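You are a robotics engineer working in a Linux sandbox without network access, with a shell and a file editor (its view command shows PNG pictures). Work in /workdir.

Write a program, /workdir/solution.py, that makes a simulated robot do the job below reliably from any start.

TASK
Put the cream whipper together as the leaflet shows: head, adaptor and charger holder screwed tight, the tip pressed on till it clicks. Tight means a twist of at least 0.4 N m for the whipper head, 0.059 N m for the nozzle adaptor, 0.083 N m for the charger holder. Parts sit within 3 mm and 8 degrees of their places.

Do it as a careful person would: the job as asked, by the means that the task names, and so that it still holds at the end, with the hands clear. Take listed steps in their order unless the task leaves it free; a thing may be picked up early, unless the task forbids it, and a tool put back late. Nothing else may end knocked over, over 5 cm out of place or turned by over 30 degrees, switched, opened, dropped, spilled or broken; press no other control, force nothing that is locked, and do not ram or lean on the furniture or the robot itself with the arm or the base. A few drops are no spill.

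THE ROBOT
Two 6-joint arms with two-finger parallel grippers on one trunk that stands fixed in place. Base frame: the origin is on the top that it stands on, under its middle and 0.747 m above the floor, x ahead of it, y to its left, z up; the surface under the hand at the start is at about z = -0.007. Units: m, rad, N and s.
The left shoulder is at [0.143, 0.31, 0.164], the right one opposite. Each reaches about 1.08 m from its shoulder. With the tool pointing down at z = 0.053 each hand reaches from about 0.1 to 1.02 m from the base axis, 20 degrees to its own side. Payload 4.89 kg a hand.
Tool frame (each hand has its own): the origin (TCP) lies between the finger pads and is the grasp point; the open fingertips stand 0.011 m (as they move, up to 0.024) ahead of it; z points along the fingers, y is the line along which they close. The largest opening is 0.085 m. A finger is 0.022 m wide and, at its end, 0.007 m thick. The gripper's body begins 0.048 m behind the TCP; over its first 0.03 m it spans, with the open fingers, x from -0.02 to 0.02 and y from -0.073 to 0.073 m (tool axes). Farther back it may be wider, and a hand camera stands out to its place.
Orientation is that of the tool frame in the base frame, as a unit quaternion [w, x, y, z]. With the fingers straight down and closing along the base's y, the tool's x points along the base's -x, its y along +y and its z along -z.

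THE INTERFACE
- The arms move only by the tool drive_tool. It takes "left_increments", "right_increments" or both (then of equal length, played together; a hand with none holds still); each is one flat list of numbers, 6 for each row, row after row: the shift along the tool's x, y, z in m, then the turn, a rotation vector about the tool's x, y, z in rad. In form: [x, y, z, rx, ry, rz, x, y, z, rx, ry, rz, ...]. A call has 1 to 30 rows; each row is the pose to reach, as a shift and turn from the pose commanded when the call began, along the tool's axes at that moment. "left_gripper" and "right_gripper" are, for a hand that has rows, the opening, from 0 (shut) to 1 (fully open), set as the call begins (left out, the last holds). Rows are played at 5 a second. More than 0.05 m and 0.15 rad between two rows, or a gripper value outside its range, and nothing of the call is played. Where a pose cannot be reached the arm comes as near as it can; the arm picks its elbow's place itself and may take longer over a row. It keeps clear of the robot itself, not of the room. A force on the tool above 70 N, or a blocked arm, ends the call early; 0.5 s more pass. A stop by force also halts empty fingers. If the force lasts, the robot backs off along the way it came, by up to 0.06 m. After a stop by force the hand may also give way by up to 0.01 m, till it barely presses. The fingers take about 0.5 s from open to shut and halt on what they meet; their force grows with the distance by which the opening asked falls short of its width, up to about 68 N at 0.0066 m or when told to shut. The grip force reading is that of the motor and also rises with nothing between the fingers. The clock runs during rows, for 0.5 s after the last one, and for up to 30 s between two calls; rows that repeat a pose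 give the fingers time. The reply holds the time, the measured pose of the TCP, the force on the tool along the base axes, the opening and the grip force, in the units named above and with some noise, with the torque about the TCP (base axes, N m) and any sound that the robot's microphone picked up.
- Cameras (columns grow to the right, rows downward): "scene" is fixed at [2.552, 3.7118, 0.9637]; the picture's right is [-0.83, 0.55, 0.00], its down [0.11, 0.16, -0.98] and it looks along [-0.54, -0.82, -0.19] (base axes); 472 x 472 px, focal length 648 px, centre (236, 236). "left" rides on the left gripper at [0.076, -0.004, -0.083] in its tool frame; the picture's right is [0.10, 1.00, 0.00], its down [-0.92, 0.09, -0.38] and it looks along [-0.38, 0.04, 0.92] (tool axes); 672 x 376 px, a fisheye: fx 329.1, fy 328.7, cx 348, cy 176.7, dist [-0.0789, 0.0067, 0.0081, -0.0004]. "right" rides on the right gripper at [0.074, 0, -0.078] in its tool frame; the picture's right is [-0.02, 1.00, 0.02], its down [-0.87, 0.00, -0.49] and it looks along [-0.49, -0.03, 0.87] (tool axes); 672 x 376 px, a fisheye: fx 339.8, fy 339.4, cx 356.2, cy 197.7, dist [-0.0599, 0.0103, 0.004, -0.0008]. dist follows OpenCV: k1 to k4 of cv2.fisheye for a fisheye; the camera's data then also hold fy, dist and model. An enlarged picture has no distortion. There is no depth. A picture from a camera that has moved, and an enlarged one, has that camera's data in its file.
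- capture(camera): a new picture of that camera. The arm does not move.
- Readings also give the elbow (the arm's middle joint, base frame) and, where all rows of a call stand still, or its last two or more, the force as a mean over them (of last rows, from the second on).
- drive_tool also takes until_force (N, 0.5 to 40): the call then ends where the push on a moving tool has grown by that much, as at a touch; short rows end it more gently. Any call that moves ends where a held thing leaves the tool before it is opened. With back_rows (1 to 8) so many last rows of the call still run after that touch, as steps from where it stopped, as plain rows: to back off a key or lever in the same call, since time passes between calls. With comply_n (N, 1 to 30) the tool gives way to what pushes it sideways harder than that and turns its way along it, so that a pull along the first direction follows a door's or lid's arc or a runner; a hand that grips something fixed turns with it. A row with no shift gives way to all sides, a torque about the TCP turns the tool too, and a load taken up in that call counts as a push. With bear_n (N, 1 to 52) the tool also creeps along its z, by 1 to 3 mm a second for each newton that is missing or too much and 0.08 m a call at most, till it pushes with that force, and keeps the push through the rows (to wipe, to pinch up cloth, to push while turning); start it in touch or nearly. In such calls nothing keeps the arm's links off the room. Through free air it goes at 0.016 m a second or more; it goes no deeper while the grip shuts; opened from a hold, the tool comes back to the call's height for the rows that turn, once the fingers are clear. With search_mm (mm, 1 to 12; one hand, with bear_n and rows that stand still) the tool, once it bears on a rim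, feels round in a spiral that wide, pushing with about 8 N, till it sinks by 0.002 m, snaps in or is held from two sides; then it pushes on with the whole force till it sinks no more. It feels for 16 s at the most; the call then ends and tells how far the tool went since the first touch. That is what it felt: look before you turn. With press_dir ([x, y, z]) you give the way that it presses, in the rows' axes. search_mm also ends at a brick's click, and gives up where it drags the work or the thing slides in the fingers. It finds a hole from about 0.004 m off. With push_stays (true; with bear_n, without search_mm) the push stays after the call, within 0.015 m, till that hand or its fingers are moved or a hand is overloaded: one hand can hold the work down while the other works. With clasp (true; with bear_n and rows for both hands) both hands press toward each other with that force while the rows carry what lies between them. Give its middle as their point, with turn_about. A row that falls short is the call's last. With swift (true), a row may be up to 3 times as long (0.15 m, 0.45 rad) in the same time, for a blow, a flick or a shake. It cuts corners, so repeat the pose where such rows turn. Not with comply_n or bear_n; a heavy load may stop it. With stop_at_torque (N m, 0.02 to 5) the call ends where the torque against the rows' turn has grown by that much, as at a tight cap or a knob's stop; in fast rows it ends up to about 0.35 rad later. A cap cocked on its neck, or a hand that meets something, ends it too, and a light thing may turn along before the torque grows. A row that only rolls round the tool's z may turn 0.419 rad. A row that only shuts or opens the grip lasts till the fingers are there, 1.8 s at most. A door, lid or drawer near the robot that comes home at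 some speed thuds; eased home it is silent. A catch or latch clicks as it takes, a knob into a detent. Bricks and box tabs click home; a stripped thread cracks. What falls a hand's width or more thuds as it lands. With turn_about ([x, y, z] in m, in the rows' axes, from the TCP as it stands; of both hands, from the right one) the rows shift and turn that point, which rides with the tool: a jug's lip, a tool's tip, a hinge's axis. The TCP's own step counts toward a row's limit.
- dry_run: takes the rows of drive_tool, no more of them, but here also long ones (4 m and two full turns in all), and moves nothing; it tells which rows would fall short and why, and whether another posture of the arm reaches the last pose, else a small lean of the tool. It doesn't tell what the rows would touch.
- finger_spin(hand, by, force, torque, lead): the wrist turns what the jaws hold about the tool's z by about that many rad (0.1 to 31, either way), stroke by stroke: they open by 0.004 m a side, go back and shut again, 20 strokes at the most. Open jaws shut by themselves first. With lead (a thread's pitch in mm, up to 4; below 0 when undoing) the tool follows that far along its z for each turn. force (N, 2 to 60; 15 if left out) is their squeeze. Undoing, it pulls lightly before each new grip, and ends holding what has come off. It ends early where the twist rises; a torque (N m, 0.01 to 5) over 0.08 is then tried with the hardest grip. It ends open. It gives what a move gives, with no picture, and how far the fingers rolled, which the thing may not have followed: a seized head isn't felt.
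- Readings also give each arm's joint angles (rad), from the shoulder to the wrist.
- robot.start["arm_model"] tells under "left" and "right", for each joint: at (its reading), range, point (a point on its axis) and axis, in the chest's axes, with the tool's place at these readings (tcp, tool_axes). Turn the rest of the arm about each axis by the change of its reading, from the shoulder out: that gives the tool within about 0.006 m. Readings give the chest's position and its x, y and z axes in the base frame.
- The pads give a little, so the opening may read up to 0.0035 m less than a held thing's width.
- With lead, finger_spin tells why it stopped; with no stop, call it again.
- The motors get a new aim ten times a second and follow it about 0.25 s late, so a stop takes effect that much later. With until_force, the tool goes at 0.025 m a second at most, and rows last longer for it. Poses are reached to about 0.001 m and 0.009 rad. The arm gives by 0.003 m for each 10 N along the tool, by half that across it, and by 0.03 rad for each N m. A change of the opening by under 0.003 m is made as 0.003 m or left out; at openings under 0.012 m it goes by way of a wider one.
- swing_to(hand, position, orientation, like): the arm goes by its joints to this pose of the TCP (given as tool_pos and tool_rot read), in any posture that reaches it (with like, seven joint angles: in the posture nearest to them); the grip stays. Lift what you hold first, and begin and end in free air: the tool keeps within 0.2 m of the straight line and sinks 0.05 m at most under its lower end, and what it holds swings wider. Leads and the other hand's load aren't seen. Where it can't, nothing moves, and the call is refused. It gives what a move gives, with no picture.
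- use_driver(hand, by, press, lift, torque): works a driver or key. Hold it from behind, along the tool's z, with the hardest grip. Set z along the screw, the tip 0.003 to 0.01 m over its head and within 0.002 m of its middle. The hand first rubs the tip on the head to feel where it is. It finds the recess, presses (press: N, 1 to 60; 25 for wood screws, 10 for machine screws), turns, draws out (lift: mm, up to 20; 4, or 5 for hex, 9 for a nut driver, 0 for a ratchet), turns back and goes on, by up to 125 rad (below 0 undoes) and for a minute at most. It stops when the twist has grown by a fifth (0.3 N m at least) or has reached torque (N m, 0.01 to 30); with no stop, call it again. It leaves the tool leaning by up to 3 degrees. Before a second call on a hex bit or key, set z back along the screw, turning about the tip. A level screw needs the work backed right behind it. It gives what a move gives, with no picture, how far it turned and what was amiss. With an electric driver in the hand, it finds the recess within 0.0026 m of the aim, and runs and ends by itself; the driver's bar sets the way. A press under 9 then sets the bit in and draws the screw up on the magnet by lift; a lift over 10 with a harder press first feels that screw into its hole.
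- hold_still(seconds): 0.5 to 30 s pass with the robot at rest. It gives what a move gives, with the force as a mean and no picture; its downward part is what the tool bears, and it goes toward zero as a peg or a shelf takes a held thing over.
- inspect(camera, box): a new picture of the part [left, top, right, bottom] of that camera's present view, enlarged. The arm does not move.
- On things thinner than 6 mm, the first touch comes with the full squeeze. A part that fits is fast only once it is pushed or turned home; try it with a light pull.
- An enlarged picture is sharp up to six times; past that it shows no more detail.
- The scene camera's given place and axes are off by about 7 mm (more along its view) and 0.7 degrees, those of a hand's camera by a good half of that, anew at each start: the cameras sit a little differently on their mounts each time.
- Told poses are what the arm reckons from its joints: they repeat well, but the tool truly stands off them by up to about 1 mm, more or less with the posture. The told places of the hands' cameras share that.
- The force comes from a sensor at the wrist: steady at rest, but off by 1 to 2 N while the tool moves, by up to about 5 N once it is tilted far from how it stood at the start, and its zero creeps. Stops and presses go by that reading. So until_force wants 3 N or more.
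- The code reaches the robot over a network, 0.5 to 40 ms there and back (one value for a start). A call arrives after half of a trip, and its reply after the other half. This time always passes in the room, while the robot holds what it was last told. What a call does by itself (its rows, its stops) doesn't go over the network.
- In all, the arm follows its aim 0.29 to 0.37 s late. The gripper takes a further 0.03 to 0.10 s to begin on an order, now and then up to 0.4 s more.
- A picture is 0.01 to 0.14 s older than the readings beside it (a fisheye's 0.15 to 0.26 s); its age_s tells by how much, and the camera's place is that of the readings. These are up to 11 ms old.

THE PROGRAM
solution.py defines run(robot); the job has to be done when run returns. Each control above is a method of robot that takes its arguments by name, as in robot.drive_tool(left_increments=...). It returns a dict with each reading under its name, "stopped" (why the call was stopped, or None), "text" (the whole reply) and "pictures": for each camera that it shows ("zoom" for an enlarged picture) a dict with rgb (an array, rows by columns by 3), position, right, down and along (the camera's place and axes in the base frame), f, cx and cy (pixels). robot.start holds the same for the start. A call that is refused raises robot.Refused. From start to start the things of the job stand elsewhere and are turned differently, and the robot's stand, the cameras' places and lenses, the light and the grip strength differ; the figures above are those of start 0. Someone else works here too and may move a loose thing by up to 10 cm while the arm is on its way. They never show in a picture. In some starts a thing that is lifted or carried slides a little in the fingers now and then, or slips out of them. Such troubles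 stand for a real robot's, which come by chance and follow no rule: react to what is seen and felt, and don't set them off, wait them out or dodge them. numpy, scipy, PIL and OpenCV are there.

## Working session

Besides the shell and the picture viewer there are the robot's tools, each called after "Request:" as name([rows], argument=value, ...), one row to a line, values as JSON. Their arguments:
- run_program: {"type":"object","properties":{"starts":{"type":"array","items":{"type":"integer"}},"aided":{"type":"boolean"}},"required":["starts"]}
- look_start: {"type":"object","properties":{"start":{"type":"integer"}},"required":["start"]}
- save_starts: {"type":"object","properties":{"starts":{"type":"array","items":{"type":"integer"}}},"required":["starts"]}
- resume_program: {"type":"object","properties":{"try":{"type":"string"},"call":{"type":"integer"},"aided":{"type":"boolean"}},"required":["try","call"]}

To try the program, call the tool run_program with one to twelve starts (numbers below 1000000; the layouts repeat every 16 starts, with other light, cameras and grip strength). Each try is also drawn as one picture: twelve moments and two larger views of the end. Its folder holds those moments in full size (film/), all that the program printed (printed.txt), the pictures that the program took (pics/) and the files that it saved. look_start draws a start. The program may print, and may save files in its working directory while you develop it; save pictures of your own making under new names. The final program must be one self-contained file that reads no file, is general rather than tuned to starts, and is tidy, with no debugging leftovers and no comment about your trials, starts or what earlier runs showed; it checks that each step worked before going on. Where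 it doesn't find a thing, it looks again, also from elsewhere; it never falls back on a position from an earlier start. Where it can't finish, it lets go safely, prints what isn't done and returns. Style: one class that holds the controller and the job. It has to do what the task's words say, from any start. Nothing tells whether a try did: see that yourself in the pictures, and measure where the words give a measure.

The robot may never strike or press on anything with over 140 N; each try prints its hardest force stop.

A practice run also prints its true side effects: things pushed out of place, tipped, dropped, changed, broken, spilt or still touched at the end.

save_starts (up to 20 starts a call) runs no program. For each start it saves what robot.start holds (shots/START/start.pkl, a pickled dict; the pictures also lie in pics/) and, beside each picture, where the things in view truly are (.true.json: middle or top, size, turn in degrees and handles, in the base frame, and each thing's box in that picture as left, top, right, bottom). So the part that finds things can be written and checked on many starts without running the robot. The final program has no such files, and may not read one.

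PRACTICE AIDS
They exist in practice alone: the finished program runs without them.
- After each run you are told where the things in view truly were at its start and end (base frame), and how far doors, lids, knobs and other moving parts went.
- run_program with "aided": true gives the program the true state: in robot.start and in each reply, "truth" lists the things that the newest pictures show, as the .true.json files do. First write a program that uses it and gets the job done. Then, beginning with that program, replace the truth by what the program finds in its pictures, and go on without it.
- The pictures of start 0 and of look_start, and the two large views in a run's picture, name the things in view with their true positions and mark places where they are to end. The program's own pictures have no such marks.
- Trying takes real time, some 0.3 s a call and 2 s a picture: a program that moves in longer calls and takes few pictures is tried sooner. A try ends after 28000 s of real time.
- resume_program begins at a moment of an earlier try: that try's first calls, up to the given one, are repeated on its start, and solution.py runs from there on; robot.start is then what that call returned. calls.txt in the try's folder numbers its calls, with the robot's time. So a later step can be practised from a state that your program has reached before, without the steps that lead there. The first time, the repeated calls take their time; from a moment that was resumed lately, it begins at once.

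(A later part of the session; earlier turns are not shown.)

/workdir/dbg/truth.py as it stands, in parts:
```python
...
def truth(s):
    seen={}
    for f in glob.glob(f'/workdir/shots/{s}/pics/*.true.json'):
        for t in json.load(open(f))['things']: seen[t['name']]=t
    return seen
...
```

```bash
cd /workdir && cat src/10_robot.py
```

```text
class WhipperAssembler:
    """The controller and the job."""

    def __init__(self, robot):
        self.robot = robot
        self.reading = dict(robot.start)
        self.held = {hand: None for hand in HANDS}
        self.parts = {}
        self.scale = 1.0
        self.table = -0.005
        self.walls = []
        self.leaflet = np.zeros((0, 4))
        self.clutter = np.zeros((0, 4))
        self.lens, self.told_mount, self.mount, self.table_tone = {}, {}, {}, {}
        self.sections = {name: self.section(profile) for name, profile in PROFILES.items()}
        for hand in HANDS:
            picture = robot.start["pictures"].get(hand) or self.call("capture", camera=hand)["pictures"][hand]
            self.lens[hand] = {key: picture[key] for key in ("f", "fy", "cx", "cy", "dist") if key in picture}
            camera = pose(picture["position"], picture["along"], picture["right"])
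            self.told_mount[hand] = self.mount[hand] = np.linalg.inv(self.tool(hand)) @ camera

    # ------------------------------------------------------------------ readings and plain moves

    def call(self, control, **arguments):
        reply = getattr(self.robot, control)(**arguments)
        self.reading.update(reply)
        return reply

    def tool(self, hand):
        turn = Rotation.from_quat(np.roll(self.reading[hand + "_tool_rot"], -1))
        return motion(self.reading[hand + "_tool_pos"], turn.as_rotvec())

    def joints(self, hand):
        return np.delete(self.reading[hand + "_joint angles"], 2)

    def width(self, hand):
        return self.reading[hand + "_grip_width"]

    def force(self, hand):
        return np.array(self.reading[hand + "_force"])

    def drive(self, hand, rows, opening=None, **options):
        options[hand + "_increments"] = np.round(rows, 6).ravel().tolist()
        if opening is not None:
            options[hand + "_gripper"] = float(np.clip(opening / OPEN, 0, 1))
        return self.call("drive_tool", **options)

    def set_jaws(self, hand, opening):
        self.drive(hand, np.zeros((1, 6)), opening)

    def rest(self):
        self.call("hold_still", seconds=0.5)

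    def slide(self, hand, goal, speed=0.1, **options):
        """Moves the tool along a straight line."""
        step = step_between(self.tool(hand), goal)
        count = max(np.linalg.norm(step[:3]) * 5 / speed, np.linalg.norm(step[3:]) / 0.13)
        count = int(np.clip(np.ceil(count), 1, 30))
        return self.drive(hand, np.outer(np.arange(1, count + 1) / count, step), **options)

    def settle_at(self, hand, goal, speed=0.1):
        """Moves along a straight line and corrects what the arm leaves over."""
        for _ in range(3):
            if self.slide(hand, goal, speed)["stopped"]:
                raise RuntimeError(f"the {hand} hand met something")
            self.rest()
            left = step_between(self.tool(hand), goal)
            if np.linalg.norm(left[:3]) < 0.25 * MM and np.linalg.norm(left[3:5]) < 0.004:
                break

    def roll(self, hand, angle, rate=0.4, sink=0.0, **options):
        count = int(np.clip(np.ceil(abs(angle) / rate), 1, 30))
        return self.drive(hand, np.outer(np.arange(1, count + 1) / count, [0, 0, sink, 0, 0, angle]), **options)

    def follow(self, hand, route):
        """Plays a finely sampled route of joint angles as rows."""
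        frames = self.skeleton(hand, route)[0]
        steps = step_between(frames[:-1], frames[1:])
        effort = np.max([np.linalg.norm(steps[:, :3], axis=1) / 0.04, np.linalg.norm(steps[:, 3:], axis=1) / 0.11,
                         np.abs(np.diff(route, axis=0)).max(1) / 0.15], axis=0)
        effort = np.concatenate([[0], np.cumsum(effort + 1e-9)])
        marks = np.linspace(0, effort[-1], int(np.ceil(effort[-1])) + 1)[1:]
        frames = self.skeleton(hand, np.column_stack([np.interp(marks, effort, q) for q in route.T]))[0]
        for first in range(0, len(frames), 18):
            chunk = frames[first:first + 18]
            reply = self.drive(hand, step_between(self.tool(hand), chunk))
            if reply["stopped"] or np.linalg.norm(self.tool(hand)[:3, 3] - chunk[-1, :3, 3]) > 0.008:
                raise RuntimeError(f"the {hand} arm did not get through")

    # ------------------------------------------------------------------ the arms' geometry

    @staticmethod
    def skeleton(hand, q):
        """Tool frames and links (start, end, radius) for rows of joint angles."""
        q = np.atleast_2d(q)
        ahead, side = heading(q[:, 0]), heading(q[:, 0] + np.pi / 2)

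        def leaning(angle):
            return np.sin(angle)[:, None] * ahead + np.cos(angle)[:, None] * UP

        pitch = q[:, 1] + q[:, 2] - q[:, 3]
        shoulder = np.tile(SHOULDER, (len(q), 1))
        elbow = shoulder + UPPER_ARM * leaning(q[:, 1])
        wrist = elbow + FOREARM * leaning(q[:, 1] + q[:, 2])
        link = leaning(pitch + np.pi / 2)
        knuckle = wrist + WRIST_SIDE * side
        centre = knuckle + WRIST_LINK * link
        z = np.sin(q[:, 4:5]) * leaning(pitch + np.pi) + np.cos(q[:, 4:5]) * side
        x = -link * np.cos(q[:, 5:]) - np.cross(z, link) * np.sin(q[:, 5:])
        links = [(shoulder - 0.12 * UP, shoulder + 0.02 * UP, 0.066),
                 (shoulder + 0.04 * side, shoulder + 0.158 * side, 0.062),
                 (shoulder + 0.138 * side, elbow + 0.138 * side, 0.052),
                 (elbow + 0.01 * side, elbow + 0.155 * side, 0.06),
                 (elbow + 0.007 * side, wrist + 0.007 * side, 0.041),
                 (wrist - 0.018 * side, knuckle, 0.042),
                 (knuckle - 0.022 * link, centre, 0.042),
                 (centre - 0.022 * z, centre + 0.12 * z, 0.042)]
        mirror = MIRROR[hand]
        frames = pose((centre + HAND_LENGTH * z) * mirror, z * mirror, x * mirror)
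        return frames, [(a * mirror, b * mirror, radius) for a, b, radius in links]

    @staticmethod
    def solve(hand, frames):
        """Joint angles for tool frames, elbow up; NaN where the arm can't comfortably reach."""
        frames = np.reshape(frames, (-1, 4, 4))
        x, z, position = (frames[:, :3, column] * MIRROR[hand] for column in (0, 2, 3))
        centre = position - HAND_LENGTH * z - SHOULDER
        radius = np.hypot(centre[:, 0], centre[:, 1])
        with np.errstate(invalid="ignore"):
            base = np.arctan2(centre[:, 1], centre[:, 0]) - np.arcsin(WRIST_SIDE / radius)
            ahead, side = heading(base), heading(base + np.pi / 2)
            pitch = np.arctan2(-np.sum(z * ahead, 1), -z[:, 2])
            link = np.cos(pitch)[:, None] * ahead - np.sin(pitch)[:, None] * UP
            wrist = centre - WRIST_LINK * link
            out, up = np.sum(wrist * ahead, 1), wrist[:, 2]
            elbow = np.arccos((out ** 2 + up ** 2 - UPPER_ARM ** 2 - FOREARM ** 2) / (2 * UPPER_ARM * FOREARM))
            lift = np.arctan2(out, up) - np.arctan2(FOREARM * np.sin(elbow), UPPER_ARM + FOREARM * np.cos(elbow))
            roll = np.arctan2(-np.sum(x * np.cross(z, link), 1), -np.sum(x * link, 1))
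            q = np.column_stack([base, lift, elbow, lift + elbow - pitch, np.arccos(np.sum(z * side, 1)), roll])
            q[~(np.all((q >= JOINT_LOW) & (q <= JOINT_HIGH), 1) & (radius > 0.17))] = np.nan
        return q

    @staticmethod
    def fingertip(opening):
        """How far the fingertips stand ahead of the tool's origin."""
        return np.sqrt(0.0572 ** 2 - (opening / 2 - 0.0055) ** 2) - 0.0323

    def hand_boxes(self, hand, opening, closed=None):
        """The hand as boxes (low corner, high corner), with the fingers anywhere from opening to closed."""
        closed = opening if closed is None else closed
        inner, outer = closed / 2, opening / 2
        near, far = self.fingertip(opening), self.fingertip(closed)
        finger = np.array([[(-0.011, inner, near - 0.038), (0.011, outer + 0.0075, far)],
                           [(-0.008, inner, near - 0.038), (0.008, outer + 0.014, far - 0.004)],
                           [(-0.0135, inner, near - 0.055), (0.0135, outer + 0.031, far - 0.041)],
                           [(-0.0195, inner + 0.003, near - 0.065), (0.0195, outer + 0.016, far - 0.038)]])
        twin = np.sort(finger * [1, -1, 1], axis=1)
        camera = placed(self.mount[hand], (0, 0, -0.016))
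        body = [[(-0.02, -0.074, -0.1), (0.02, 0.074, -0.048)],
                [(-0.038, -0.044, -0.13), (0.038, 0.044, -0.1)],
                [(-0.056, -0.018, -0.124), (-0.03, 0.018, -0.085)],
                [camera - 0.018, camera + 0.018]]
        return np.concatenate([finger, twin, body])

    def arm_balls(self, hand, q=None, opening=None):
        frames, links = self.skeleton(hand, self.joints(hand) if q is None else q)
        balls = [beads(a[0], b[0], radius + 0.012) for a, b, radius in links]
        for low, high in self.hand_boxes(hand, self.width(hand) if opening is None else opening):
            radius = min(0.012, np.min(high - low) / 2)
            axes = [np.linspace(a + radius, b - radius, int((b - a) / 0.02) + 1) for a, b in zip(low, high)]
            points = placed(frames[0], grid(*axes))
            balls.append(np.column_stack([points, np.full(len(points), radius + 0.004)]))
        return np.vstack(balls)

    def profile(self, name):
        return np.array(PROFILES[name]) * MM * self.scale

    def radius(self, name):
        return self.profile(name)[:, 0].max()

    def length(self, name):
        return self.profile(name)[:, 1].max()

    def part_balls(self, name, frame):
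        radius, length = self.radius(name), self.length(name)
        if radius < 0.018:
            balls = beads(UP * radius * 0.5, UP * (length - radius * 0.6), radius * 1.05)
        else:
            small = min(length / 2, 0.01)
            heights = np.linspace(small, length - small, int(length / 0.012) + 1)
            radii = np.where(heights > 0.108 * self.scale, self.radius("gasket"), radius) - small
            ring = heading(np.arange(14) * np.pi / 7)
            balls = np.array([(*(r * way + h * UP), small * 1.1) for r, h in zip(radii, heights) for way in ring])
        if name == "head":
            extras = [beads(a, b, 5) for a, b in zip(LEVER, LEVER[1:])] + [[(x, 0, 32, 10)] for x in PORTS.values()]
            balls = np.vstack([balls, np.vstack(extras) * MM * self.scale])
        return np.column_stack([placed(frame, balls[:, :3]), balls[:, 3]])

    def surroundings(self, without=()):
        """Balls that fill all that stands on the table, but for the arms and the named parts."""
        carried = [grip.name for grip in self.held.values() if grip and grip.carried]
        balls = [self.leaflet, self.clutter, beads((0, 0, 0), (0, 0, 0.03), 0.057),
                 beads((0, 0, 0.08), (-0.09, 0, 0.1), 0.048), beads((-0.04, 0, 0.1), (-0.13, 0, 0.85), 0.05)]
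        balls += [self.part_balls(name, frame) for name, frame in self.parts.items()
                  if name not in without and name not in carried]
        return np.vstack(balls)

    def obstacles(self, hand, without=()):
        return np.vstack([self.surroundings(without), self.arm_balls(OTHER[hand])])

    def floor(self, points):
        """The height of the table, or of an arm's foot plate, under points."""
        on_plate = (np.abs(points[..., 0] - SHOULDER[0]) < 0.093) & (np.abs(np.abs(points[..., 1]) + SHOULDER[1]) < 0.093)
        return self.table + 0.012 * on_plate

    def clearance(self, hand, q, balls, opening=None, closed=None, load=None, table_slack=0.0):
        """The room that is left round an arm for each row of joint angles, up to 0.05 m; below 0 it touches."""
        q = np.atleast_2d(q)
        result = np.full(len(q), -1.0)
        valid = ~np.isnan(q[:, 0])
        if not valid.any():
            return result
        frames, links = self.skeleton(hand, q[valid])
        boxes = self.hand_boxes(hand, self.width(hand) if opening is None else opening, closed)
        centres, radii = balls[:, :3], balls[:, 3]
        squares = np.sum(centres ** 2, 1)

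        def to_base(points):
            return np.einsum("nij,kj->nki", frames[:, :3, :3], points) + frames[:, None, :3, 3]

        def squared_distance(a):
            return np.maximum(squares - 2 * a @ centres.T + np.sum(a * a, 1)[:, None], 0)

        corners = to_base(np.vstack([grid(*box.T) for box in boxes]))
        gaps = [np.full(len(frames), 0.05), (corners[..., 2] - self.floor(corners)).min(1) + table_slack]
        gaps += [distance - (corners @ normal).max(1) for normal, distance in self.walls]
        for a, b, radius in links[1:]:
            span = np.linalg.norm(b[0] - a[0])
            along = (b - a) @ centres.T / span - np.sum(a * (b - a), 1)[:, None] / span
            nearest = np.clip(along, 0, span)
            distance = np.sqrt(np.maximum(squared_distance(a) - nearest * (2 * along - nearest), 0))
            gaps.append((distance - radii).min(1) - radius - 0.006)
            gaps.append(np.minimum(a[:, 2], b[:, 2]) - radius - self.table - 0.015)
            gaps += [d - np.maximum(a @ normal, b @ normal) - radius for normal, d in self.walls]
        outer = np.concatenate([corners] + [np.stack([a, (a + b) / 2, b], 1) for a, b, _ in links[5:]], 1)
        padding = np.r_[np.full(corners.shape[1], 0.015), np.full(9, 0.055)]
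        for index, (a, b, radius) in enumerate(links[:5]):
            count = corners.shape[1] if index == 4 else len(padding)
            offset, span = outer[:, :count] - a[:, None], (b - a)[:, None]
            part = np.clip(np.sum(offset * span, 2) / np.sum(span * span, 2), 0, 1)
            gaps.append((np.linalg.norm(offset - part[..., None] * span, axis=2) - padding[:count]).min(1) - radius)
        gap = np.min(gaps, 0)
        rows, near = np.nonzero(squared_distance(to_base([(0.02, 0, -0.06)])[:, 0]) < (radii + 0.15) ** 2)
        local = np.einsum("nji,nj->ni", frames[rows, :3, :3], centres[near] - frames[rows, :3, 3])
        for low, high in boxes:
            np.minimum.at(gap, rows, np.linalg.norm(local - np.clip(local, low, high), axis=1) - radii[near])
        if load is not None:
            for point, radius in zip(to_base(load[:, :3]).transpose(1, 0, 2), load[:, 3]):
                gap = np.minimum(gap, (np.sqrt(squared_distance(point)) - radii).min(1) - radius)
                gap = np.minimum(gap, point[:, 2] - radius - self.floor(point) + table_slack)
        result[valid] = gap
        return result

    def load(self, hand):
        grip = self.held[hand]
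        return self.part_balls(grip.name, grip.frame) if grip else None

    # ------------------------------------------------------------------ routes

    @staticmethod
    def joint_line(a, b):
        return np.linspace(a, b, int(np.max(np.abs(b - a) * [1, 1, 1, 0.5, 0.5, 0.3]) / 0.025) + 2)

    def straight_line(self, hand, frame, shift):
        count = int(np.linalg.norm(shift) / 0.012) + 2
        return self.solve(hand, shifted(np.tile(frame, (count, 1, 1)), np.linspace(0, 1, count)[:, None] * shift))

    def plan(self, hand, goal, low=False):
        """A free route to the goal's joint angles: up, across and down; None if there is none."""
        start, balls, load = self.joints(hand), self.obstacles(hand), self.load(hand)
        ends = self.skeleton(hand, [start, goal])[0]
        room = self.clearance(hand, [start, goal], balls, load=load)
        if room[1] < 0:
            return None

        def leg(end, height):
            line = self.straight_line(hand, ends[end], UP * max(height - ends[end, 2, 3], 0))
            line[0] = (start, goal)[end]
            free = self.clearance(hand, line, balls, load=load) >= min(room[end], 0.004) - 0.001
            return line[:max(np.argmin(np.append(free, False)), 1)]

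        lowest = ends[:, 2, 3].min() if low else max(ends[:, 2, 3].min(), self.table + 0.17)
        legs = [(leg(0, lowest + extra), leg(1, lowest + extra)) for extra in (0, 0.05, 0.1, 0.16, 0.24, 0.34)]
        random = np.random.default_rng(0)
        for wanted, detours in ((0.02, 0), (0.008, 0), (0.008, 25), (0.002, 25)):
            for _, (up, down) in itertools.product(range(max(detours, 1)), legs):
                via = (up[-1] + down[-1]) / 2
                if detours:
                    via += random.normal(size=6) * [0.4, 0.35, 0.35, 0, 0, 0.5]
                    via[3] += via[1] + via[2] - (up[-1] + down[-1])[1:3].sum() / 2
                    if np.any(via < JOINT_LOW) or np.any(via > JOINT_HIGH):
                        continue
                across = np.vstack([self.joint_line(up[-1], via), self.joint_line(via, down[-1])])
                if self.clearance(hand, across[3::6], balls, load=load).min() < min(room[0], 0) - 0.001:
                    continue
                gap = self.clearance(hand, across, balls, load=load)
                ramp = np.arange(len(gap)) * 0.0005 - 0.002
                if np.all(gap >= np.minimum(wanted, np.minimum(gap[0] + ramp, gap[-1] + ramp[::-1]))):
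                    return np.vstack([up, across, down[::-1]])
        return None

    def travel(self, hand, goal, low=False):
        """Takes the arm to a tool frame or to joint angles; False if no free route leads there."""
        goal = self.solve(hand, goal)[0] if np.ndim(goal) == 2 else goal
        route = None if np.isnan(goal[0]) else self.plan(hand, goal, low)
        if route is not None:
            self.follow(hand, route)
        return route is not None

    @staticmethod
    def tucked(base):
        return np.array([base, -0.2, 0.95, 0.75, np.pi / 2, 0.0])
```

```bash
cd /workdir && cat src/20_vision.py
```

```text
    # ------------------------------------------------------------------ pictures

    def make_view(self, hand, picture):
        """A picture with its true camera pose and its colours relative to the table's."""
        tool = pose(picture["position"], picture["along"], picture["right"]) @ np.linalg.inv(self.told_mount[hand])
        rgb = picture["rgb"][..., :3].astype(np.float32)
        smooth = cv2.GaussianBlur(rgb, (0, 0), 0.7 if "dist" in picture else 1.1)
        mix = np.array([[1, 0, 1 / 3], [-1, -1, 1 / 3], [0, 1, 1 / 3]], np.float32)
        view = SimpleNamespace(hand=hand, lens=picture, tool=tool, camera=tool @ self.mount[hand],
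                               opening=self.width(hand), colour=smooth @ mix * np.float32([1.2, 1.2, 1]),
                               tone=np.log(smooth + 12) @ mix, size=np.array(rgb.shape[1::-1]))
        if hand in self.table_tone:
            self.balance(view)
        return view

    def balance(self, view):
        """Takes the table's tone out of a view."""
        tone = view.tone[::6, ::6].reshape(-1, 3) - self.table_tone[view.hand]
        bare = tone[np.all(np.abs(tone) < [0.06, 0.06, 0.6], 1)]
        view.tone -= self.table_tone[view.hand] + (np.median(bare, 0) if len(bare) > 0.15 * len(tone) else 0)

    def look(self, hand):
        return self.make_view(hand, self.call("capture", camera=hand)["pictures"][hand])

    def zoom(self, hand, point, radius):
        """An enlarged picture of a ball round the point."""
        camera = self.tool(hand) @ self.mount[hand]
        middle = self.project(SimpleNamespace(camera=camera, lens=self.lens[hand]), point)
        half = max(self.lens[hand]["f"] * radius / np.linalg.norm(point - camera[:3, 3]), 45)
        middle = np.clip(middle, 20, PICTURE - 20)
        box = np.clip([middle - half, middle + half], 0, PICTURE).astype(int).ravel().tolist()
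        return self.make_view(hand, self.call("inspect", camera=hand, box=box)["pictures"]["zoom"])

    @staticmethod
    def project(view, points):
        lens, local = view.lens, seen_from(view.camera, points)
        if "dist" in lens:
            across = np.hypot(local[..., 0], local[..., 1]) + 1e-12
            angle = np.minimum(np.arctan2(across, local[..., 2]), 1.6)
            gain = angle * np.polyval([*lens["dist"][::-1], 1], angle ** 2) / across
        else:
            gain = 1 / np.maximum(local[..., 2], 1e-3)
        focal = [lens["f"], lens.get("fy", lens["f"])]
        return local[..., :2] * gain[..., None] * focal + [lens["cx"] - 0.5, lens["cy"] - 0.5]

    @staticmethod
    def sample(image, pixels, outside=None):
        """The image's values at an array of pixel positions."""
        flat = pixels.reshape(-1, 2).astype(np.float32)
        sheet = np.resize(flat, (len(flat) // 1024 + 1, 1024, 2))
        border = cv2.BORDER_REPLICATE if outside is None else cv2.BORDER_CONSTANT
        values = cv2.remap(image, sheet, None, cv2.INTER_LINEAR, borderMode=border, borderValue=(outside or 0,) * 4)
        return values.reshape((-1,) + image.shape[2:])[:len(flat)].reshape(pixels.shape[:-1] + image.shape[2:])

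    @staticmethod
    def likeness(name, tone):
        """From 0 to 1, how well a tone suits a part."""
        red, blue, light = np.moveaxis(tone, -1, 0)
        margins = {
            "gasket": lambda: [(blue - 0.2) / 0.15, (blue + 0.8 * red - 0.03) / 0.1, (-red - 0.06) / 0.1],
            "piston": lambda: [(red - 0.33) / 0.2, (red + blue - 0.12) / 0.2],
            "adaptor": lambda: [(-blue - 0.25) / 0.25, (-blue - red - 0.05) / 0.2],
            "charger": lambda: [(blue - red - 0.17) / 0.16, (-red - 0.08) / 0.1, (0.08 - 0.8 * red - blue) / 0.1],
            "holder": lambda: [(-light - 0.5) / 0.3, (red + 0.02) / 0.08, (0.3 - np.hypot(red - 0.1, blue)) / 0.1],
            "tip": lambda: [(red - 0.055) / 0.06, (light + 0.1) / 0.25, (0.25 - np.hypot(red - 0.1, blue)) / 0.1],
            "lever": lambda: [(-light - 0.5) / 0.3, (0.3 - np.hypot(red - 0.1, blue)) / 0.1],
        }
        return np.clip(0.5 + np.min(margins[name](), 0), 0, 1) if name in margins else None

    def behind_fingers(self, view, points):
        eye, ends = self.mount[view.hand][:3, 3], seen_from(view.tool, points)
        boxes = self.hand_boxes(view.hand, view.opening)[:9] + np.array([[-1], [1]]) * 0.4 * MM
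        reach = (boxes[:, :, None] - eye) / (ends - eye + 1e-12)
        enter, leave = reach.min(1).max(2), reach.max(1).min(2)
        return np.any((enter < leave) & (enter < 1), 0)

    # ------------------------------------------------------------------ outlines and their fit

    @staticmethod
    def section(profile):
        """A profile's inside as a picture with five pixels to the mm."""
        image = np.zeros((700, 200), np.uint8)
        cv2.fillPoly(image, [np.round((np.array(profile) + [0, 2]) * 5).astype(np.int32)], 1)
        return cv2.erode(image, np.ones((3, 3))).astype(bool)

    @staticmethod
    def contour(profile, eye, spacing):
        """Rows of point, tangent, outward direction and rim flag for the edges of a round thing."""
        corner = np.array(profile, float)
        side = np.roll(corner, -1, 0) - corner
        normal = unit(side)[:, ::-1] * [1, -1]
        distance, bearing = np.hypot(eye[0], eye[1]) + 1e-9, np.arctan2(eye[1], eye[0])
        rows = []
        for i, (radius, height) in enumerate(corner):
            before, after = normal[i - 1], normal[i]
            if radius > 0:
                angle = np.linspace(0, 2 * np.pi, max(int(2 * np.pi * radius / spacing), 12), endpoint=False)
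                faces = [n[0] * (distance * np.cos(angle) - radius) + n[1] * (eye[2] - height) for n in (before, after)]
                convex = before[0] * after[1] > before[1] * after[0]
                rim = (faces[0] * faces[1] < 0) & convex
                crease = (np.minimum(*faces) > 0) & (before @ after < 0.8) & convex
                way, mean = heading(angle + bearing), before + after
                rows.append(np.column_stack([way * radius + UP * height, np.cross(UP, way),
                                             way * mean[0] + UP * mean[1], rim])[rim | crease])
            cosine = (after[0] * radius + after[1] * (height - eye[2])) / (after[0] * distance + 1e-12)
            if after[0] > 0 and abs(cosine) < 1:
                count = max(int(np.linalg.norm(side[i]) / spacing), 1)
                line = corner[i] + (np.arange(count)[:, None] + 0.5) / count * side[i]
                for sign in (-1, 1):
                    plane = np.array([heading(bearing + sign * np.arccos(cosine)), UP])
                    rest = np.r_[unit(side[i]) @ plane, after @ plane, 1]
                    rows.append(np.column_stack([line @ plane, np.tile(rest, (count, 1))]))
        return np.vstack(rows)

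    @staticmethod
    def solids(name):
        """The round things that make up a part, each with its frame in mm."""
        found = [(name, np.eye(4))]
        if name == "head":
            found += [(port, motion((x, 0, 0))) for port, x in PORTS.items()]
            found += [("lever", pose(a, b - a)) for a, b in zip(LEVER, LEVER[1:])]
        return found

    def outline(self, solids, view, frame):
        """The edges of solids that a view can see: points, tangents, outward directions, and whose rim each is."""
        inverse = np.linalg.inv(frame)
        eye = placed(inverse, view.camera[:3, 3])
        rows, owners = [], []
        for name, local in solids:
            spacing = 0.6 + max(radius for radius, _ in PROFILES[name]) / 16
            edge = self.contour(PROFILES[name], seen_from(local, eye), spacing)
            if name == "lever":
                edge = edge[edge[:, 5] > 0.9]
            if name == "bottle":
                edge = edge[(edge[:, 2] > 120) | (np.arange(len(edge)) % 3 == 0)]
            turn = local[:3, :3].T
            rows.append(np.hstack([placed(local, edge[:, :3]), edge[:, 3:6] @ turn, edge[:, 6:9] @ turn]))
            owners.append(np.where(edge[:, 9] > 0, name, ""))
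        rows, owners = np.vstack(rows), np.concatenate(owners)
        rays = rows[:, None, :3] + np.geomspace(0.8, 90, 44)[:, None] * unit(eye - rows[:, None, :3])
        points = placed(frame, rows[:, :3])
        hidden = self.behind_fingers(view, points)
        for name, local in solids:
            x, y, z = np.moveaxis(seen_from(local, rays), -1, 0)
            cell = np.clip(z * 5 + 10.5, 0, 699).astype(int), np.minimum(np.hypot(x, y) * 5 + 0.5, 199).astype(int)
            hidden |= self.sections[name][cell].any(1)
        turn = frame[:3, :3].T
        return points[~hidden], rows[~hidden, 3:6] @ turn, rows[~hidden, 6:9] @ turn, owners[~hidden]

    def edge_candidates(self, view, pixels, normals, owners, reach):
        """Along each normal, the offsets and strengths of the three best edges."""
        offsets = np.arange(-reach - 4, reach + 5)
        line = pixels[:, None] + offsets[:, None] * normals[:, None]
        along = normals[:, None, ::-1] * [1, -1]
        strips = [self.sample(view.colour, line + along * k) for k in (-2, 0, 2)]
        slope = np.linalg.norm(np.gradient(np.mean(strips, 0), axis=1), axis=2)
        askew = np.linalg.norm(strips[2] - strips[0], axis=2) / 4
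        strength = np.maximum(slope - 1.2 * askew - 0.4, 0)
        strength = (strength / (strength + 2.5))[:, 4:-4]
        for name in set(owners):
            mine = owners == name
            like = self.likeness(name, self.sample(view.tone, line[mine]))
            if like is not None:
                strength[mine] *= 0.3 + 0.7 * like[:, :-8] * (1 - like[:, 8:])
        low, middle, high = slope[:, 3:-5], slope[:, 4:-4], slope[:, 5:-3]
        strength[(middle < low) | (middle <= high)] = 0
        exact = offsets[4:-4] + np.clip((high - low) / np.maximum(4 * middle - 2 * low - 2 * high, 1e-6), -0.5, 0.5)
        best = np.argsort(-strength, axis=1)[:, :3]
        return np.take_along_axis(exact, best, 1), np.take_along_axis(strength, best, 1)

    @staticmethod
    def consensus(slopes, offsets, strengths, state, tolerance, draws):
        """The change of a pose's parameters that brings most outline points onto edges."""
        count, size = slopes.shape
        changes = np.zeros((1, size))

        def agreement(trials):
            miss = offsets - (trials @ slopes.T)[..., None]
            return strengths / (1 + (miss / tolerance) ** 2 / 2) ** 2

        def score(trials):
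            return agreement(trials).max(2).mean(1) - 0.004 * np.sum((state + trials) ** 2, 1)

        def least_squares(weights, rows, targets):
            weighted = (rows * weights[..., None]).transpose(0, 2, 1)
            right = weighted @ targets[..., None] - tolerance ** 2 * state[:, None]
            return np.linalg.solve(weighted @ rows + tolerance ** 2 * np.eye(size), right)[..., 0]

        if draws:
            chance = strengths.ravel().astype(float) ** 3 + 1e-9
            drawn = np.random.default_rng(0).choice(3 * count, (draws, max(size - 1, 2)), p=chance / chance.sum())
            trials = least_squares(np.ones(drawn.shape), slopes[drawn // 3], offsets.ravel()[drawn])
            changes = np.vstack([changes, trials[np.argsort(-score(trials))[:24]]])
        for _ in range(8):
            match = agreement(changes)
            changes = least_squares(match.max(2), slopes[None], offsets[np.arange(count), match.argmax(2)])
        best = changes[np.argmax(score(changes))]
        return best, agreement(best[None]).max(2).mean()

    def fit(self, views, outline, frame, pivot, spread):
        """Moves a frame until the outline lies on the views' edges.

        The spread tells how unsure the frame is: three shifts and three turns along the pivot's
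        axes, then its scale. Gives the frame and, from 0 to 1, how much of the outline was found.
        """
        basis = np.diag(spread)[np.asarray(spread) > 0]
        state, quality = np.zeros(len(basis)), 0.0

        def moved(values):
            change = values @ basis
            return pivot @ motion(change[:3], change[3:6]) @ np.diag([1 + change[6]] * 3 + [1]) @ np.linalg.inv(pivot)

        for sigmas, draws in ((2.5, 700), (1.0, 400), (0.3, 200), (0, 0)):
            here = moved(state)
            nudges = [moved(state + 0.01 * axis) @ np.linalg.inv(here) for axis in np.eye(len(basis))]
            lines = []
            for view in views:
                points, tangents, outwards, owners = outline(view, here @ frame)
                pixels = self.project(view, points)
                normals = unit(self.project(view, points + 0.01 * tangents) - pixels + 1e-12)[:, ::-1] * [1, -1]
                normals *= np.sign(np.sum((self.project(view, points + 0.01 * outwards) - pixels) * normals, 1))[:, None]
                slopes = np.column_stack([np.sum((self.project(view, placed(nudge, points)) - pixels) * normals, 1)
                                          for nudge in nudges]) * 100
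                inside = np.all((pixels > 3) & (pixels < view.size - 4), 1)
                if inside.sum() >= 8:
                    lines.append((view, pixels[inside], normals[inside], owners[inside], slopes[inside]))
            if not lines:
                return frame, 0.0
            slopes = np.vstack([line[4] for line in lines])
            reach = int(np.clip(sigmas * np.percentile(np.linalg.norm(slopes, axis=1), 70), 4, 110))
            offsets, strengths = map(np.vstack, zip(*(self.edge_candidates(*line[:4], reach) for line in lines)))
            change, quality = self.consensus(slopes, offsets, strengths, state, max(1.5, reach / 14), draws)
            state += change
        return moved(state) @ frame, quality

    def fit_solids(self, views, solids, frame, pivot, spread):
        """Fits a part's outline: its frame, how much of the outline was found, and its scale."""
        sized = frame @ np.diag([MM * self.scale] * 3 + [1])
        sized, quality = self.fit(views, lambda view, at: self.outline(solids, view, at), sized, pivot, spread)
        return pose(sized[:3, 3], sized[:3, 2], sized[:3, 0]), quality, np.linalg.norm(sized[:3, 2]) / MM

    def pad_outline(self, view, frame):
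        """The edges of the finger pads, in the form that outline gives; the frame is the tool's, in mm."""
        inner, tip = view.opening / 2 / MM + 0.15, self.fingertip(view.opening) / MM
        outer, seam, base = inner + 6.6, inner + 1.58, tip - 37.5
        edges = [((11, outer, base + 2), (11, outer, tip - 5), (0, 1, 0), ""),
                 ((11, seam, base + 2), (11, seam, tip - 5), (0, 1, 0), ""),
                 ((11, seam, base), (11, outer, base), (0, 0, -1), ""),
                 ((-6, inner, tip), (6, inner, tip), (0, -1, 1), "lever"),
                 ((-11, inner, base + 2), (-11, inner, tip - 5), (-1, -1, 0), "lever"),
                 ((-11, inner + 0.3, base), (-11, inner + 2, base), (-1, 0, -1), "")]
        rows, owners = [], []
        for (start, end, outward, owner), sign in itertools.product(edges, (-1, 1)):
            start, end, outward = np.array([start, end, outward]) * [1, sign, 1]
            for point in np.linspace(start, end, 14):
                rows.append([placed(frame, point), frame[:3, :3] @ unit(end - start), frame[:3, :3] @ outward])
                owners.append(owner)
        return (*np.array(rows).transpose(1, 0, 2), np.array(owners))

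    def fit_mount(self, views):
        """Where a camera truly sits on its hand, from pictures of the finger pads, and how well they were seen."""
        tool = views[0].tool
        sized = tool @ np.diag([MM, MM, MM, 1])
        for spread in ([4 * MM] * 3 + [0.008] * 3 + [0], [1 * MM] * 3 + [0.006] * 3 + [0]):
            sized, quality = self.fit(views, self.pad_outline, sized, tool, spread)
        return np.linalg.inv(pose(sized[:3, 3], sized[:3, 2], sized[:3, 0])) @ views[0].camera, quality
```

```bash
cd /workdir && ls dev dbg runs && cat dev/mk.sh dev/devmix.py dev/off.py dev/e4.py dev/mont.py dbg/truth.py
```

```text
dbg:
a.png
b.png
starts0.png
starts1.png
starts2.png
starts3.png
truth.py

dev:
base.py
cal0.py
cmpz.py
col.py
devmix.py
e1.py
e2.py
e3.py
e4.py
fing.py
mk.sh
mont.py
mos.py
off.py
rect.py
rect2.py
t1.py

runs:
002_start2
004_start1
005_start0
005_start1
006_start0
006_start10
006_start11
006_start12
006_start13
006_start14
006_start2
006_start3
006_start5
006_start6
007_start2
#!/bin/bash
cd /workdir/dev; cat "$@" > ../solution.py

import pickle, time
np.set_printoptions(precision=4, suppress=True, linewidth=170)
class Dev(WhipperAssembler):
    n=0; calls=0; verbose=False
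    def __init__(s,robot):
        s.truth={}; s.tag=''; s.note(robot.start); super().__init__(robot)
    def note(s,r):
        for t in r.get('truth') or []: s.truth[t['name'].split()[-1]]=t
    def call(s,control,**k):
        r=super().call(control,**k); s.note(r); s.calls+=1
        extra=[l for l in r['text'].split('\n') if not l.startswith(('left_','right_','time_s','chest','head pan','left joints','right joints')) and 'of its own' not in l and l]
        opts={a:b for a,b in k.items() if 'increments' not in a}
        h=k.get('hand') or ('left' if 'left_increments' in k else 'right' if 'right_increments' in k else None)
        if h and (extra or s.verbose or opts): s.show(h,f'  #{s.calls} {control} {opts} {extra}')
        return r
    def show(s,h,tag=''):
        r=s.reading
        print(tag,h[0].upper(),r[h+'_tool_pos'],'F',r[h+'_force'],'M',r[h+'_ft_torque'],'w',r[h+'_grip_width'],r[h+'_finger_force'],'q6',r[h+'_joint angles'][6])
    def keep(s,h,p,tag):
        p=dict(p,hand=h,tag=tag,tool=s.tool(h),width=s.width(h),state={k:v for k,v in s.reading.items() if k not in('pictures','text','truth')},truth=dict(s.truth))
        pickle.dump(p,open(f'p{s.n:03d}_{tag}.pkl','wb')); s.n+=1; return p
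    def true_frame(s,n):
        t=s.truth[n]; c=np.array(t['centre'],float); a=np.radians(t['yaw'])
        if n=='head': return pose(np.r_[c[:2],t['foot_top_z'][0]]-heading(a+np.pi/2)*(t['size'][1]-t['size'][0])/2,UP,heading(a))
        if t['tilt']<30: return pose(np.r_[c[:2],t['foot_top_z'][0]])
        return pose(c-heading(a)*t['size'][2]/2,heading(a),UP)
    def true_world(s):
        s.scale=s.truth['bottle']['size'][2]/.131; s.table=s.truth['bottle']['foot_top_z'][0]
        for n in PROFILES:
            if n in s.truth: s.parts[n]=s.true_frame(n)
        t=s.truth['leaflet']; F=pose(t['centre'],UP,heading(np.radians(t['yaw']))); w,d,h=t['size']
        g=grid(np.linspace(-.5,.5,20),np.linspace(-.5,.5,16)); P=placed(F,np.c_[g[:,0]*w,g[:,1]*d,g[:,1]*h])
        s.leaflet=np.c_[P,np.full(len(P),.02)]
        if 'board' in s.truth: s.clutter=np.array([[*s.truth['board']['centre'][:2],-.06,.11]])
    def say(s,*names):
        for n in names: t=s.truth[n]; print('   TRUE',n,t['centre'],'yaw',t['yaw'],'tilt',t['tilt'],t['foot_top_z'])
"""offline harness"""
import glob,pickle,time,sys
exec(''.join(open(f).read() for f in sorted(glob.glob('/workdir/src/[0-9]*.py'))))
from mont import mont
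np.set_printoptions(precision=4,suppress=True,linewidth=170)
def loadp(pat): return [pickle.load(open(f,'rb')) for f in sorted(glob.glob(pat))]
def machine(start):
    return WhipperAssembler(SimpleNamespace(start=pickle.load(open(f'/workdir/shots/{start}/start.pkl','rb'))))
def view(m,p):
    m.reading.update(p['state']); return m.make_view(p['hand'],p)
def draw(m,v,pts,im=None,col=(255,0,255)):
    im=np.ascontiguousarray(v.lens['rgb'][...,:3]).copy() if im is None else im
    for u in m.project(v,pts):
        if np.all(abs(u)<3000): cv2.circle(im,tuple(int(x) for x in np.round(u*8)),10,col,-1,cv2.LINE_AA,3)
    return im
def drawpart(m,v,name,F,im=None,col=(255,0,255),s=None):
    return draw(m,v,m.outline(m.solids(name),v,F@np.diag([MM*(s or m.scale)]*3+[1]))[0],im,col)
def project(pic,P):
    c=seen_from(pic['C'],P)
    r=np.hypot(c[...,0],c[...,1])+1e-12; th=np.arctan2(r,c[...,2]); k=pic['dist']
    d=th*(1+k[0]*th**2+k[1]*th**4+k[2]*th**6+k[3]*th**8)/r
    return np.stack([pic['cx']+pic['f']*c[...,0]*d,pic['cy']+pic['fy']*c[...,1]*d],-1)
def run(robot):
    d=Dev(robot); d.true_world()
    def zoom(h,P,rad,tag):
        C=d.tool(h)@d.mount[h]; u=project(dict(d.lens[h],C=C),P); r=d.lens[h]['f']*rad/np.linalg.norm(P-C[:3,3])
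        box=[int(max(0,u[0]-r)),int(max(0,u[1]-r)),int(min(672,u[0]+r)),int(min(376,u[1]+r))]
        d.keep(h,d.call('inspect',camera=h,box=box)['pictures']['zoom'],tag)
    def aim(h,P,az,el,dist,flip):
        v=-(heading(az)*np.cos(el)+UP*np.sin(el)); right=np.cross(v,-heading(az)*np.sin(el)+UP*np.cos(el))*(-1 if flip else 1)
        return pose(P-v*dist,v,right)@np.linalg.inv(d.mount[h])
    for h in HANDS:
        print(d.travel(OTHER[h],d.tucked(.3)))
        P=d.parts['gasket'][:3,3]+UP*.008
        for z,a,off in ((.06,0,0),(.06,2.1,0),(.06,4.2,0),(.17,1,0),(.17,3.1,0),(.17,5.2,0),(.08,0,1),(.08,0,2),(.08,0,3)):
            G=pose(P+UP*z,-UP,heading(a))@motion([(0,0,0),(-.06,0,0),(-.03,.05,0),(-.03,-.05,0)][off])
            if d.travel(h,G,low=True): d.rest(); zoom(h,P,.032,'cal')
        for az,el,fl in ((0,.8,1),(1.5,.8,1),(3,.8,1),(4.5,.8,1),(0,1.1,0),(1.5,1.1,0),(3,1.1,0),(4.5,1.1,0)):
            if d.travel(h,aim(h,P,az,el,.17,fl)): d.rest(); zoom(h,P,.032,'cal')
        d.travel(h,pose([.33,-.25 if h=='right' else .25,.16],-UP,(0,1 if h=='right' else -1,0))); d.rest(); T=d.tool(h)
        for yy in(-1,1): zoom(h,placed(T,[0,yy*.046,-.005]),.028,'finger')
        zoom(h,placed(T,[0,0,-.005]),.06,'fingers')
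        for w in (.04,0,.085):
            d.set_jaws(h,w); d.rest(); zoom(h,placed(T,[0,0,.003]),.028+w*.38,'fingers')
        if h=='left': continue
        for n in PROFILES:
            P=placed(d.parts[n],UP*d.length(n)/2)+(UP*.01 if n=='head' else 0); rad={'head':.05,'bottle':.08,'gasket':.03}.get(n,d.length(n)*.65)
            cnt=0
            lying=abs(d.parts[n][2,2])<.5
            for el,fl,want in (((1.55,0,1),(.8,1,3)) if lying else ((.35,1,2),(.8,1,2),(1.4,1,1))):
                got=[]
                for az in np.arange(0,6.2,.35):
                    if len(got)>=want or any(abs((az-g+np.pi)%(2*np.pi)-np.pi)<1.5 for g in got): continue
                    if d.travel(h,aim(h,P,az,el,.23 if n=='bottle' else .175,fl)):
                        d.rest(); zoom(h,P,rad,n); got.append(az)
                        if n=='bottle': zoom(h,P+UP*.055,.035,n)
                        if n=='head': zoom(h,P+UP*.012,.028,n)
import sys,pickle,glob,cv2,numpy as np
def mont(ims,cols,out,w=None,labels=None):
    if w: ims=[cv2.resize(i,(w,int(i.shape[0]*w/i.shape[1])),interpolation=cv2.INTER_AREA) for i in ims]
    H=max(i.shape[0] for i in ims); W=max(i.shape[1] for i in ims)
    rows=(len(ims)+cols-1)//cols; M=np.zeros((rows*H,cols*W,3),np.uint8)
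    for k,i in enumerate(ims):
        i=np.ascontiguousarray(i)
        if labels: cv2.putText(i,labels[k],(3,14),0,.5,(255,255,0),1)
        M[k//cols*H:k//cols*H+i.shape[0],k%cols*W:k%cols*W+i.shape[1]]=i
    cv2.imwrite(out,M[:,:,::-1])
def load(f): return pickle.load(open(f,'rb'))['rgb'] if f.endswith('pkl') else cv2.imread(f)[:,:,::-1]
if __name__=='__main__':
    fs=sys.argv[3:]
    mont([load(f) for f in fs],int(sys.argv[1]),'/workdir/dbg/a.png',int(sys.argv[2]),[f.split('/')[-1] for f in fs])
import json,pickle,glob
def truth(s):
    seen={}
    for f in glob.glob(f'/workdir/shots/{s}/pics/*.true.json'):
        for t in json.load(open(f))['things']: seen[t['name']]=t
    return seen
def start(s): return pickle.load(open(f'/workdir/shots/{s}/start.pkl','rb'))
```

View /workdir/start0/pics/000_right.png

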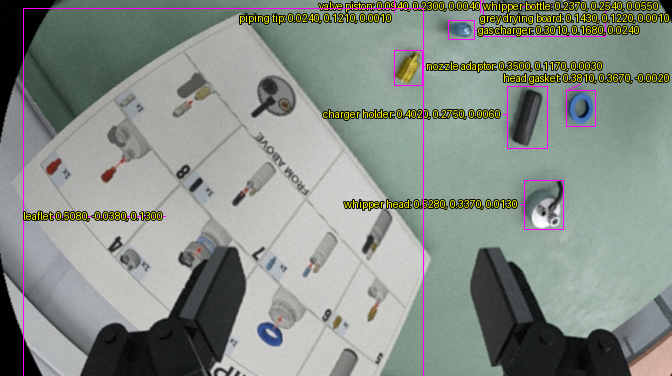

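```bash
cd /workdir/dev && cat > /tmp/t.py <<'E'
import sys; sys.path.insert(0,'/workdir/dbg')
from truth import *
for s in range(16):
    T=truth(s)
    print(s,' '.join(f"{n.split()[-1][:4]}({t['centre'][0]:.2f},{t['centre'][1]:.2f})" for n,t in sorted(T.items(), key=lambda kv: kv[0].split()[-1])))
import pprint
pprint.pprint(truth(2), width=200, compact=True)
E
python3 /tmp/t.py; ls ../runs/007_start2 | tr '\n' ' '
```

```text
0 adap(0.35,0.12) boar(0.14,0.12) bott(0.24,0.25) char(0.30,0.17) gask(0.38,0.37) head(0.53,0.34) hold(0.40,0.28) leaf(0.51,-0.04) pist(0.09,0.23) tip(0.02,0.12)
1 adap(0.47,0.06) boar(0.36,-0.15) bott(0.20,0.16) char(0.20,0.00) gask(0.23,0.07) head(0.36,0.24) hold(0.46,0.14) leaf(0.65,0.04) pist(0.31,0.14) tip(0.25,-0.07)
2 adap(0.11,0.03) boar(0.34,-0.07) bott(0.17,-0.05) char(0.29,0.10) gask(0.22,0.09) head(0.39,0.11) hold(0.25,0.32) leaf(0.62,0.04) pist(0.47,0.07) tip(0.24,-0.05)
3 adap(0.33,-0.20) boar(0.49,-0.38) bott(0.23,-0.33) char(0.37,-0.14) gask(0.23,0.06) head(0.14,-0.19) hold(0.24,-0.10) leaf(0.58,-0.06) pist(0.59,-0.39) tip(0.32,-0.30)
4 adap(0.14,-0.27) bott(0.49,0.05) char(0.34,0.08) gask(0.14,-0.09) head(0.29,0.15) hold(0.43,0.27) leaf(0.67,0.09) pist(0.22,-0.04) tip(0.36,0.14)
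5 adap(0.13,-0.03) boar(0.45,-0.40) bott(0.55,-0.27) char(0.41,-0.12) gask(0.23,-0.35) head(0.23,-0.15) hold(0.34,-0.19) leaf(0.53,0.04) pist(0.27,-0.38) tip(0.17,-0.25)
6 adap(0.34,-0.25) boar(0.52,-0.44) bott(0.20,-0.38) char(0.31,-0.43) gask(0.37,-0.32) head(0.27,-0.07) hold(0.40,-0.23) leaf(0.64,-0.15) pist(0.22,-0.23) tip(0.24,-0.32)
7 adap(0.42,-0.49) boar(0.54,-0.37) bott(0.23,-0.26) char(0.33,-0.20) gask(0.35,-0.38) head(0.23,-0.12) hold(0.11,-0.14) leaf(0.54,0.00) pist(0.40,-0.29) tip(0.37,-0.26)
8 adap(0.35,0.16) boar(0.34,-0.04) bott(0.40,0.24) char(0.32,0.14) gask(0.27,0.16) head(0.15,0.01) hold(0.07,0.10) leaf(0.61,0.25) pist(0.43,0.17) tip(0.18,0.20)
9 adap(0.34,-0.51) boar(0.41,-0.47) bott(0.32,-0.28) char(0.57,-0.32) gask(0.13,-0.07) head(0.23,-0.19) hold(0.36,-0.10) leaf(0.50,-0.03) pist(0.28,-0.21) tip(0.27,-0.13)
10 adap(0.04,-0.15) bott(0.32,-0.26) char(0.41,-0.50) gask(0.12,-0.10) head(0.16,-0.25) hold(0.31,-0.11) leaf(0.55,-0.10) pist(0.31,-0.41) tip(0.35,-0.49)
11 adap(0.60,-0.33) bott(0.38,-0.52) char(0.26,-0.31) gask(0.14,-0.19) head(0.33,-0.27) hold(0.28,-0.14) leaf(0.53,-0.01) pist(0.24,-0.37) tip(0.52,-0.27)
12 adap(0.37,-0.18) boar(0.41,-0.31) bott(0.20,-0.04) char(0.14,-0.30) gask(0.07,-0.27) head(0.23,-0.12) hold(0.20,-0.21) leaf(0.47,0.03) pist(0.29,-0.14) tip(0.33,-0.20)
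13 adap(0.27,-0.25) bott(0.32,-0.37) char(0.37,-0.28) gask(0.39,-0.14) head(0.44,-0.26) hold(0.21,-0.15) leaf(0.49,0.02) pist(0.27,-0.39) tip(0.34,-0.52)
14 adap(0.14,-0.21) boar(0.42,-0.34) bott(0.22,-0.39) char(0.36,-0.35) gask(0.29,-0.23) head(0.22,-0.01) hold(0.11,-0.11) leaf(0.49,-0.14) pist(0.30,-0.29) tip(0.05,-0.28)
15 adap(0.40,0.10) boar(0.30,-0.18) bott(0.25,-0.03) char(0.15,-0.11) gask(0.37,0.28) head(0.35,0.09) hold(0.47,0.20) leaf(0.65,0.06) pist(0.38,-0.22) tip(0.36,0.00)
{'charger holder': {'box': [327, -93, 350, -42], 'centre': [0.251, 0.317, 0.006], 'foot_top_z': [-0.006, 0.019], 'name': 'charger holder', 'size': [0.025, 0.025, 0.072], 'tilt': 90, 'yaw': 2.0},
 'gas charger': {'box': [152, -35, 184, -11], 'centre': [0.291, 0.095, 0.024], 'foot_top_z': [-0.006, 0.055], 'name': 'gas charger', 'size': [0.017, 0.017, 0.061], 'tilt': 0, 'yaw': -32.0},
 'grey drying board': {'box': [57, -19, 138, 82],
                       'centre': [0.341, -0.067, 0.001],
                       'foot_top_z': [-0.006, 0.009],
                       'name': 'grey drying board',
                       'size': [0.141, 0.056, 0.015],
                       'tilt': 180,
                       'yaw': -56.0},
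 'head gasket': {'box': [152, -82, 192, -46], 'centre': [0.218, 0.086, -0.001], 'foot_top_z': [-0.006, 0.003], 'name': 'head gasket', 'size': [0.044, 0.044, 0.009], 'tilt': 0, 'yaw': 171.0},
 'leaflet': {'box': [3, 109, 317, 385], 'centre': [0.616, 0.045, 0.135], 'foot_top_z': [-0.006, 0.276], 'name': 'leaflet', 'size': [0.447, 0.205, 0.282], 'tilt': 0, 'yaw': -85.0},
 'nozzle adaptor': {'box': [124, -128, 160, -95], 'centre': [0.106, 0.025, 0.003], 'foot_top_z': [-0.006, 0.013], 'name': 'nozzle adaptor', 'size': [0.019, 0.019, 0.038], 'tilt': 90, 'yaw': -166.0},
 'piping tip': {'box': [82, -40, 114, -8], 'centre': [0.243, -0.054, 0.002], 'foot_top_z': [-0.007, 0.01], 'name': 'piping tip', 'size': [0.016, 0.016, 0.04], 'tilt': 89, 'yaw': 50.0},
 'valve piston': {'box': [162, 97, 175, 108], 'centre': [0.472, 0.073, 0.005], 'foot_top_z': [-0.006, 0.015], 'name': 'valve piston', 'size': [0.011, 0.011, 0.022], 'tilt': 0, 'yaw': -18.0},
 'whipper bottle': {'box': [19, -125, 150, -3], 'centre': [0.174, -0.05, 0.055], 'foot_top_z': [-0.006, 0.116], 'name': 'whipper bottle', 'size': [0.057, 0.057, 0.122], 'tilt': 0, 'yaw': 169.0},
 'whipper head': {'box': [159, 15, 210, 74], 'centre': [0.392, 0.113, 0.014], 'foot_top_z': [-0.006, 0.033], 'name': 'whipper head', 'size': [0.055, 0.078, 0.04], 'tilt': 0, 'yaw': -67.0}}
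cal.dat calls.txt film film.png p000_cal.pkl p001_cal.pkl p002_cal.pkl p003_cal.pkl p004_cal.pkl p005_cal.pkl p006_cal.pkl p007_cal.pkl p008_cal.pkl p009_cal.pkl p010_cal.pkl p011_cal.pkl p012_cal.pkl p013_finger.pkl p014_finger.pkl p015_fingers.pkl p016_fingers.pkl p017_fingers.pkl p018_fingers.pkl p019_cal.pkl p020_cal.pkl p021_cal.pkl p022_cal.pkl p023_cal.pkl p024_cal.pkl p025_cal.pkl p026_cal.pkl p027_cal.pkl p028_cal.pkl p029_cal.pkl p030_cal.pkl p031_finger.pkl p032_finger.pkl p033_fingers.pkl p034_fingers.pkl p035_fingers.pkl p036_fingers.pkl p037_bottle.pkl p038_bottle.pkl p039_bottle.pkl p040_bottle.pkl p041_bottle.pkl p042_bottle.pkl p043_bottle.pkl p044_bottle.pkl p045_bottle.pkl p046_bottle.pkl p047_gasket.pkl p048_gasket.pkl p049_gasket.pkl p050_gasket.pkl p051_gasket.pkl p052_head.pkl p053_head.pkl p054_head.pkl p055_head.pkl p056_head.pkl p057_head.pkl p058_head.pkl p059_head.pkl p060_head.pkl p061_head.pkl p062_piston.pkl p063_piston.pkl p064_piston.pkl p065_piston.pkl p066_piston.pkl p067_adaptor.pkl p068_adaptor.pkl p069_adaptor.pkl p070_adaptor.pkl p071_charger.pkl p072_charger.pkl p073_charger.pkl p074_charger.pkl p075_charger.pkl p076_holder.pkl p077_holder.pkl p078_holder.pkl p079_holder.pkl p080_tip.pkl p081_tip.pkl pics printed.txt solution.py 
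```

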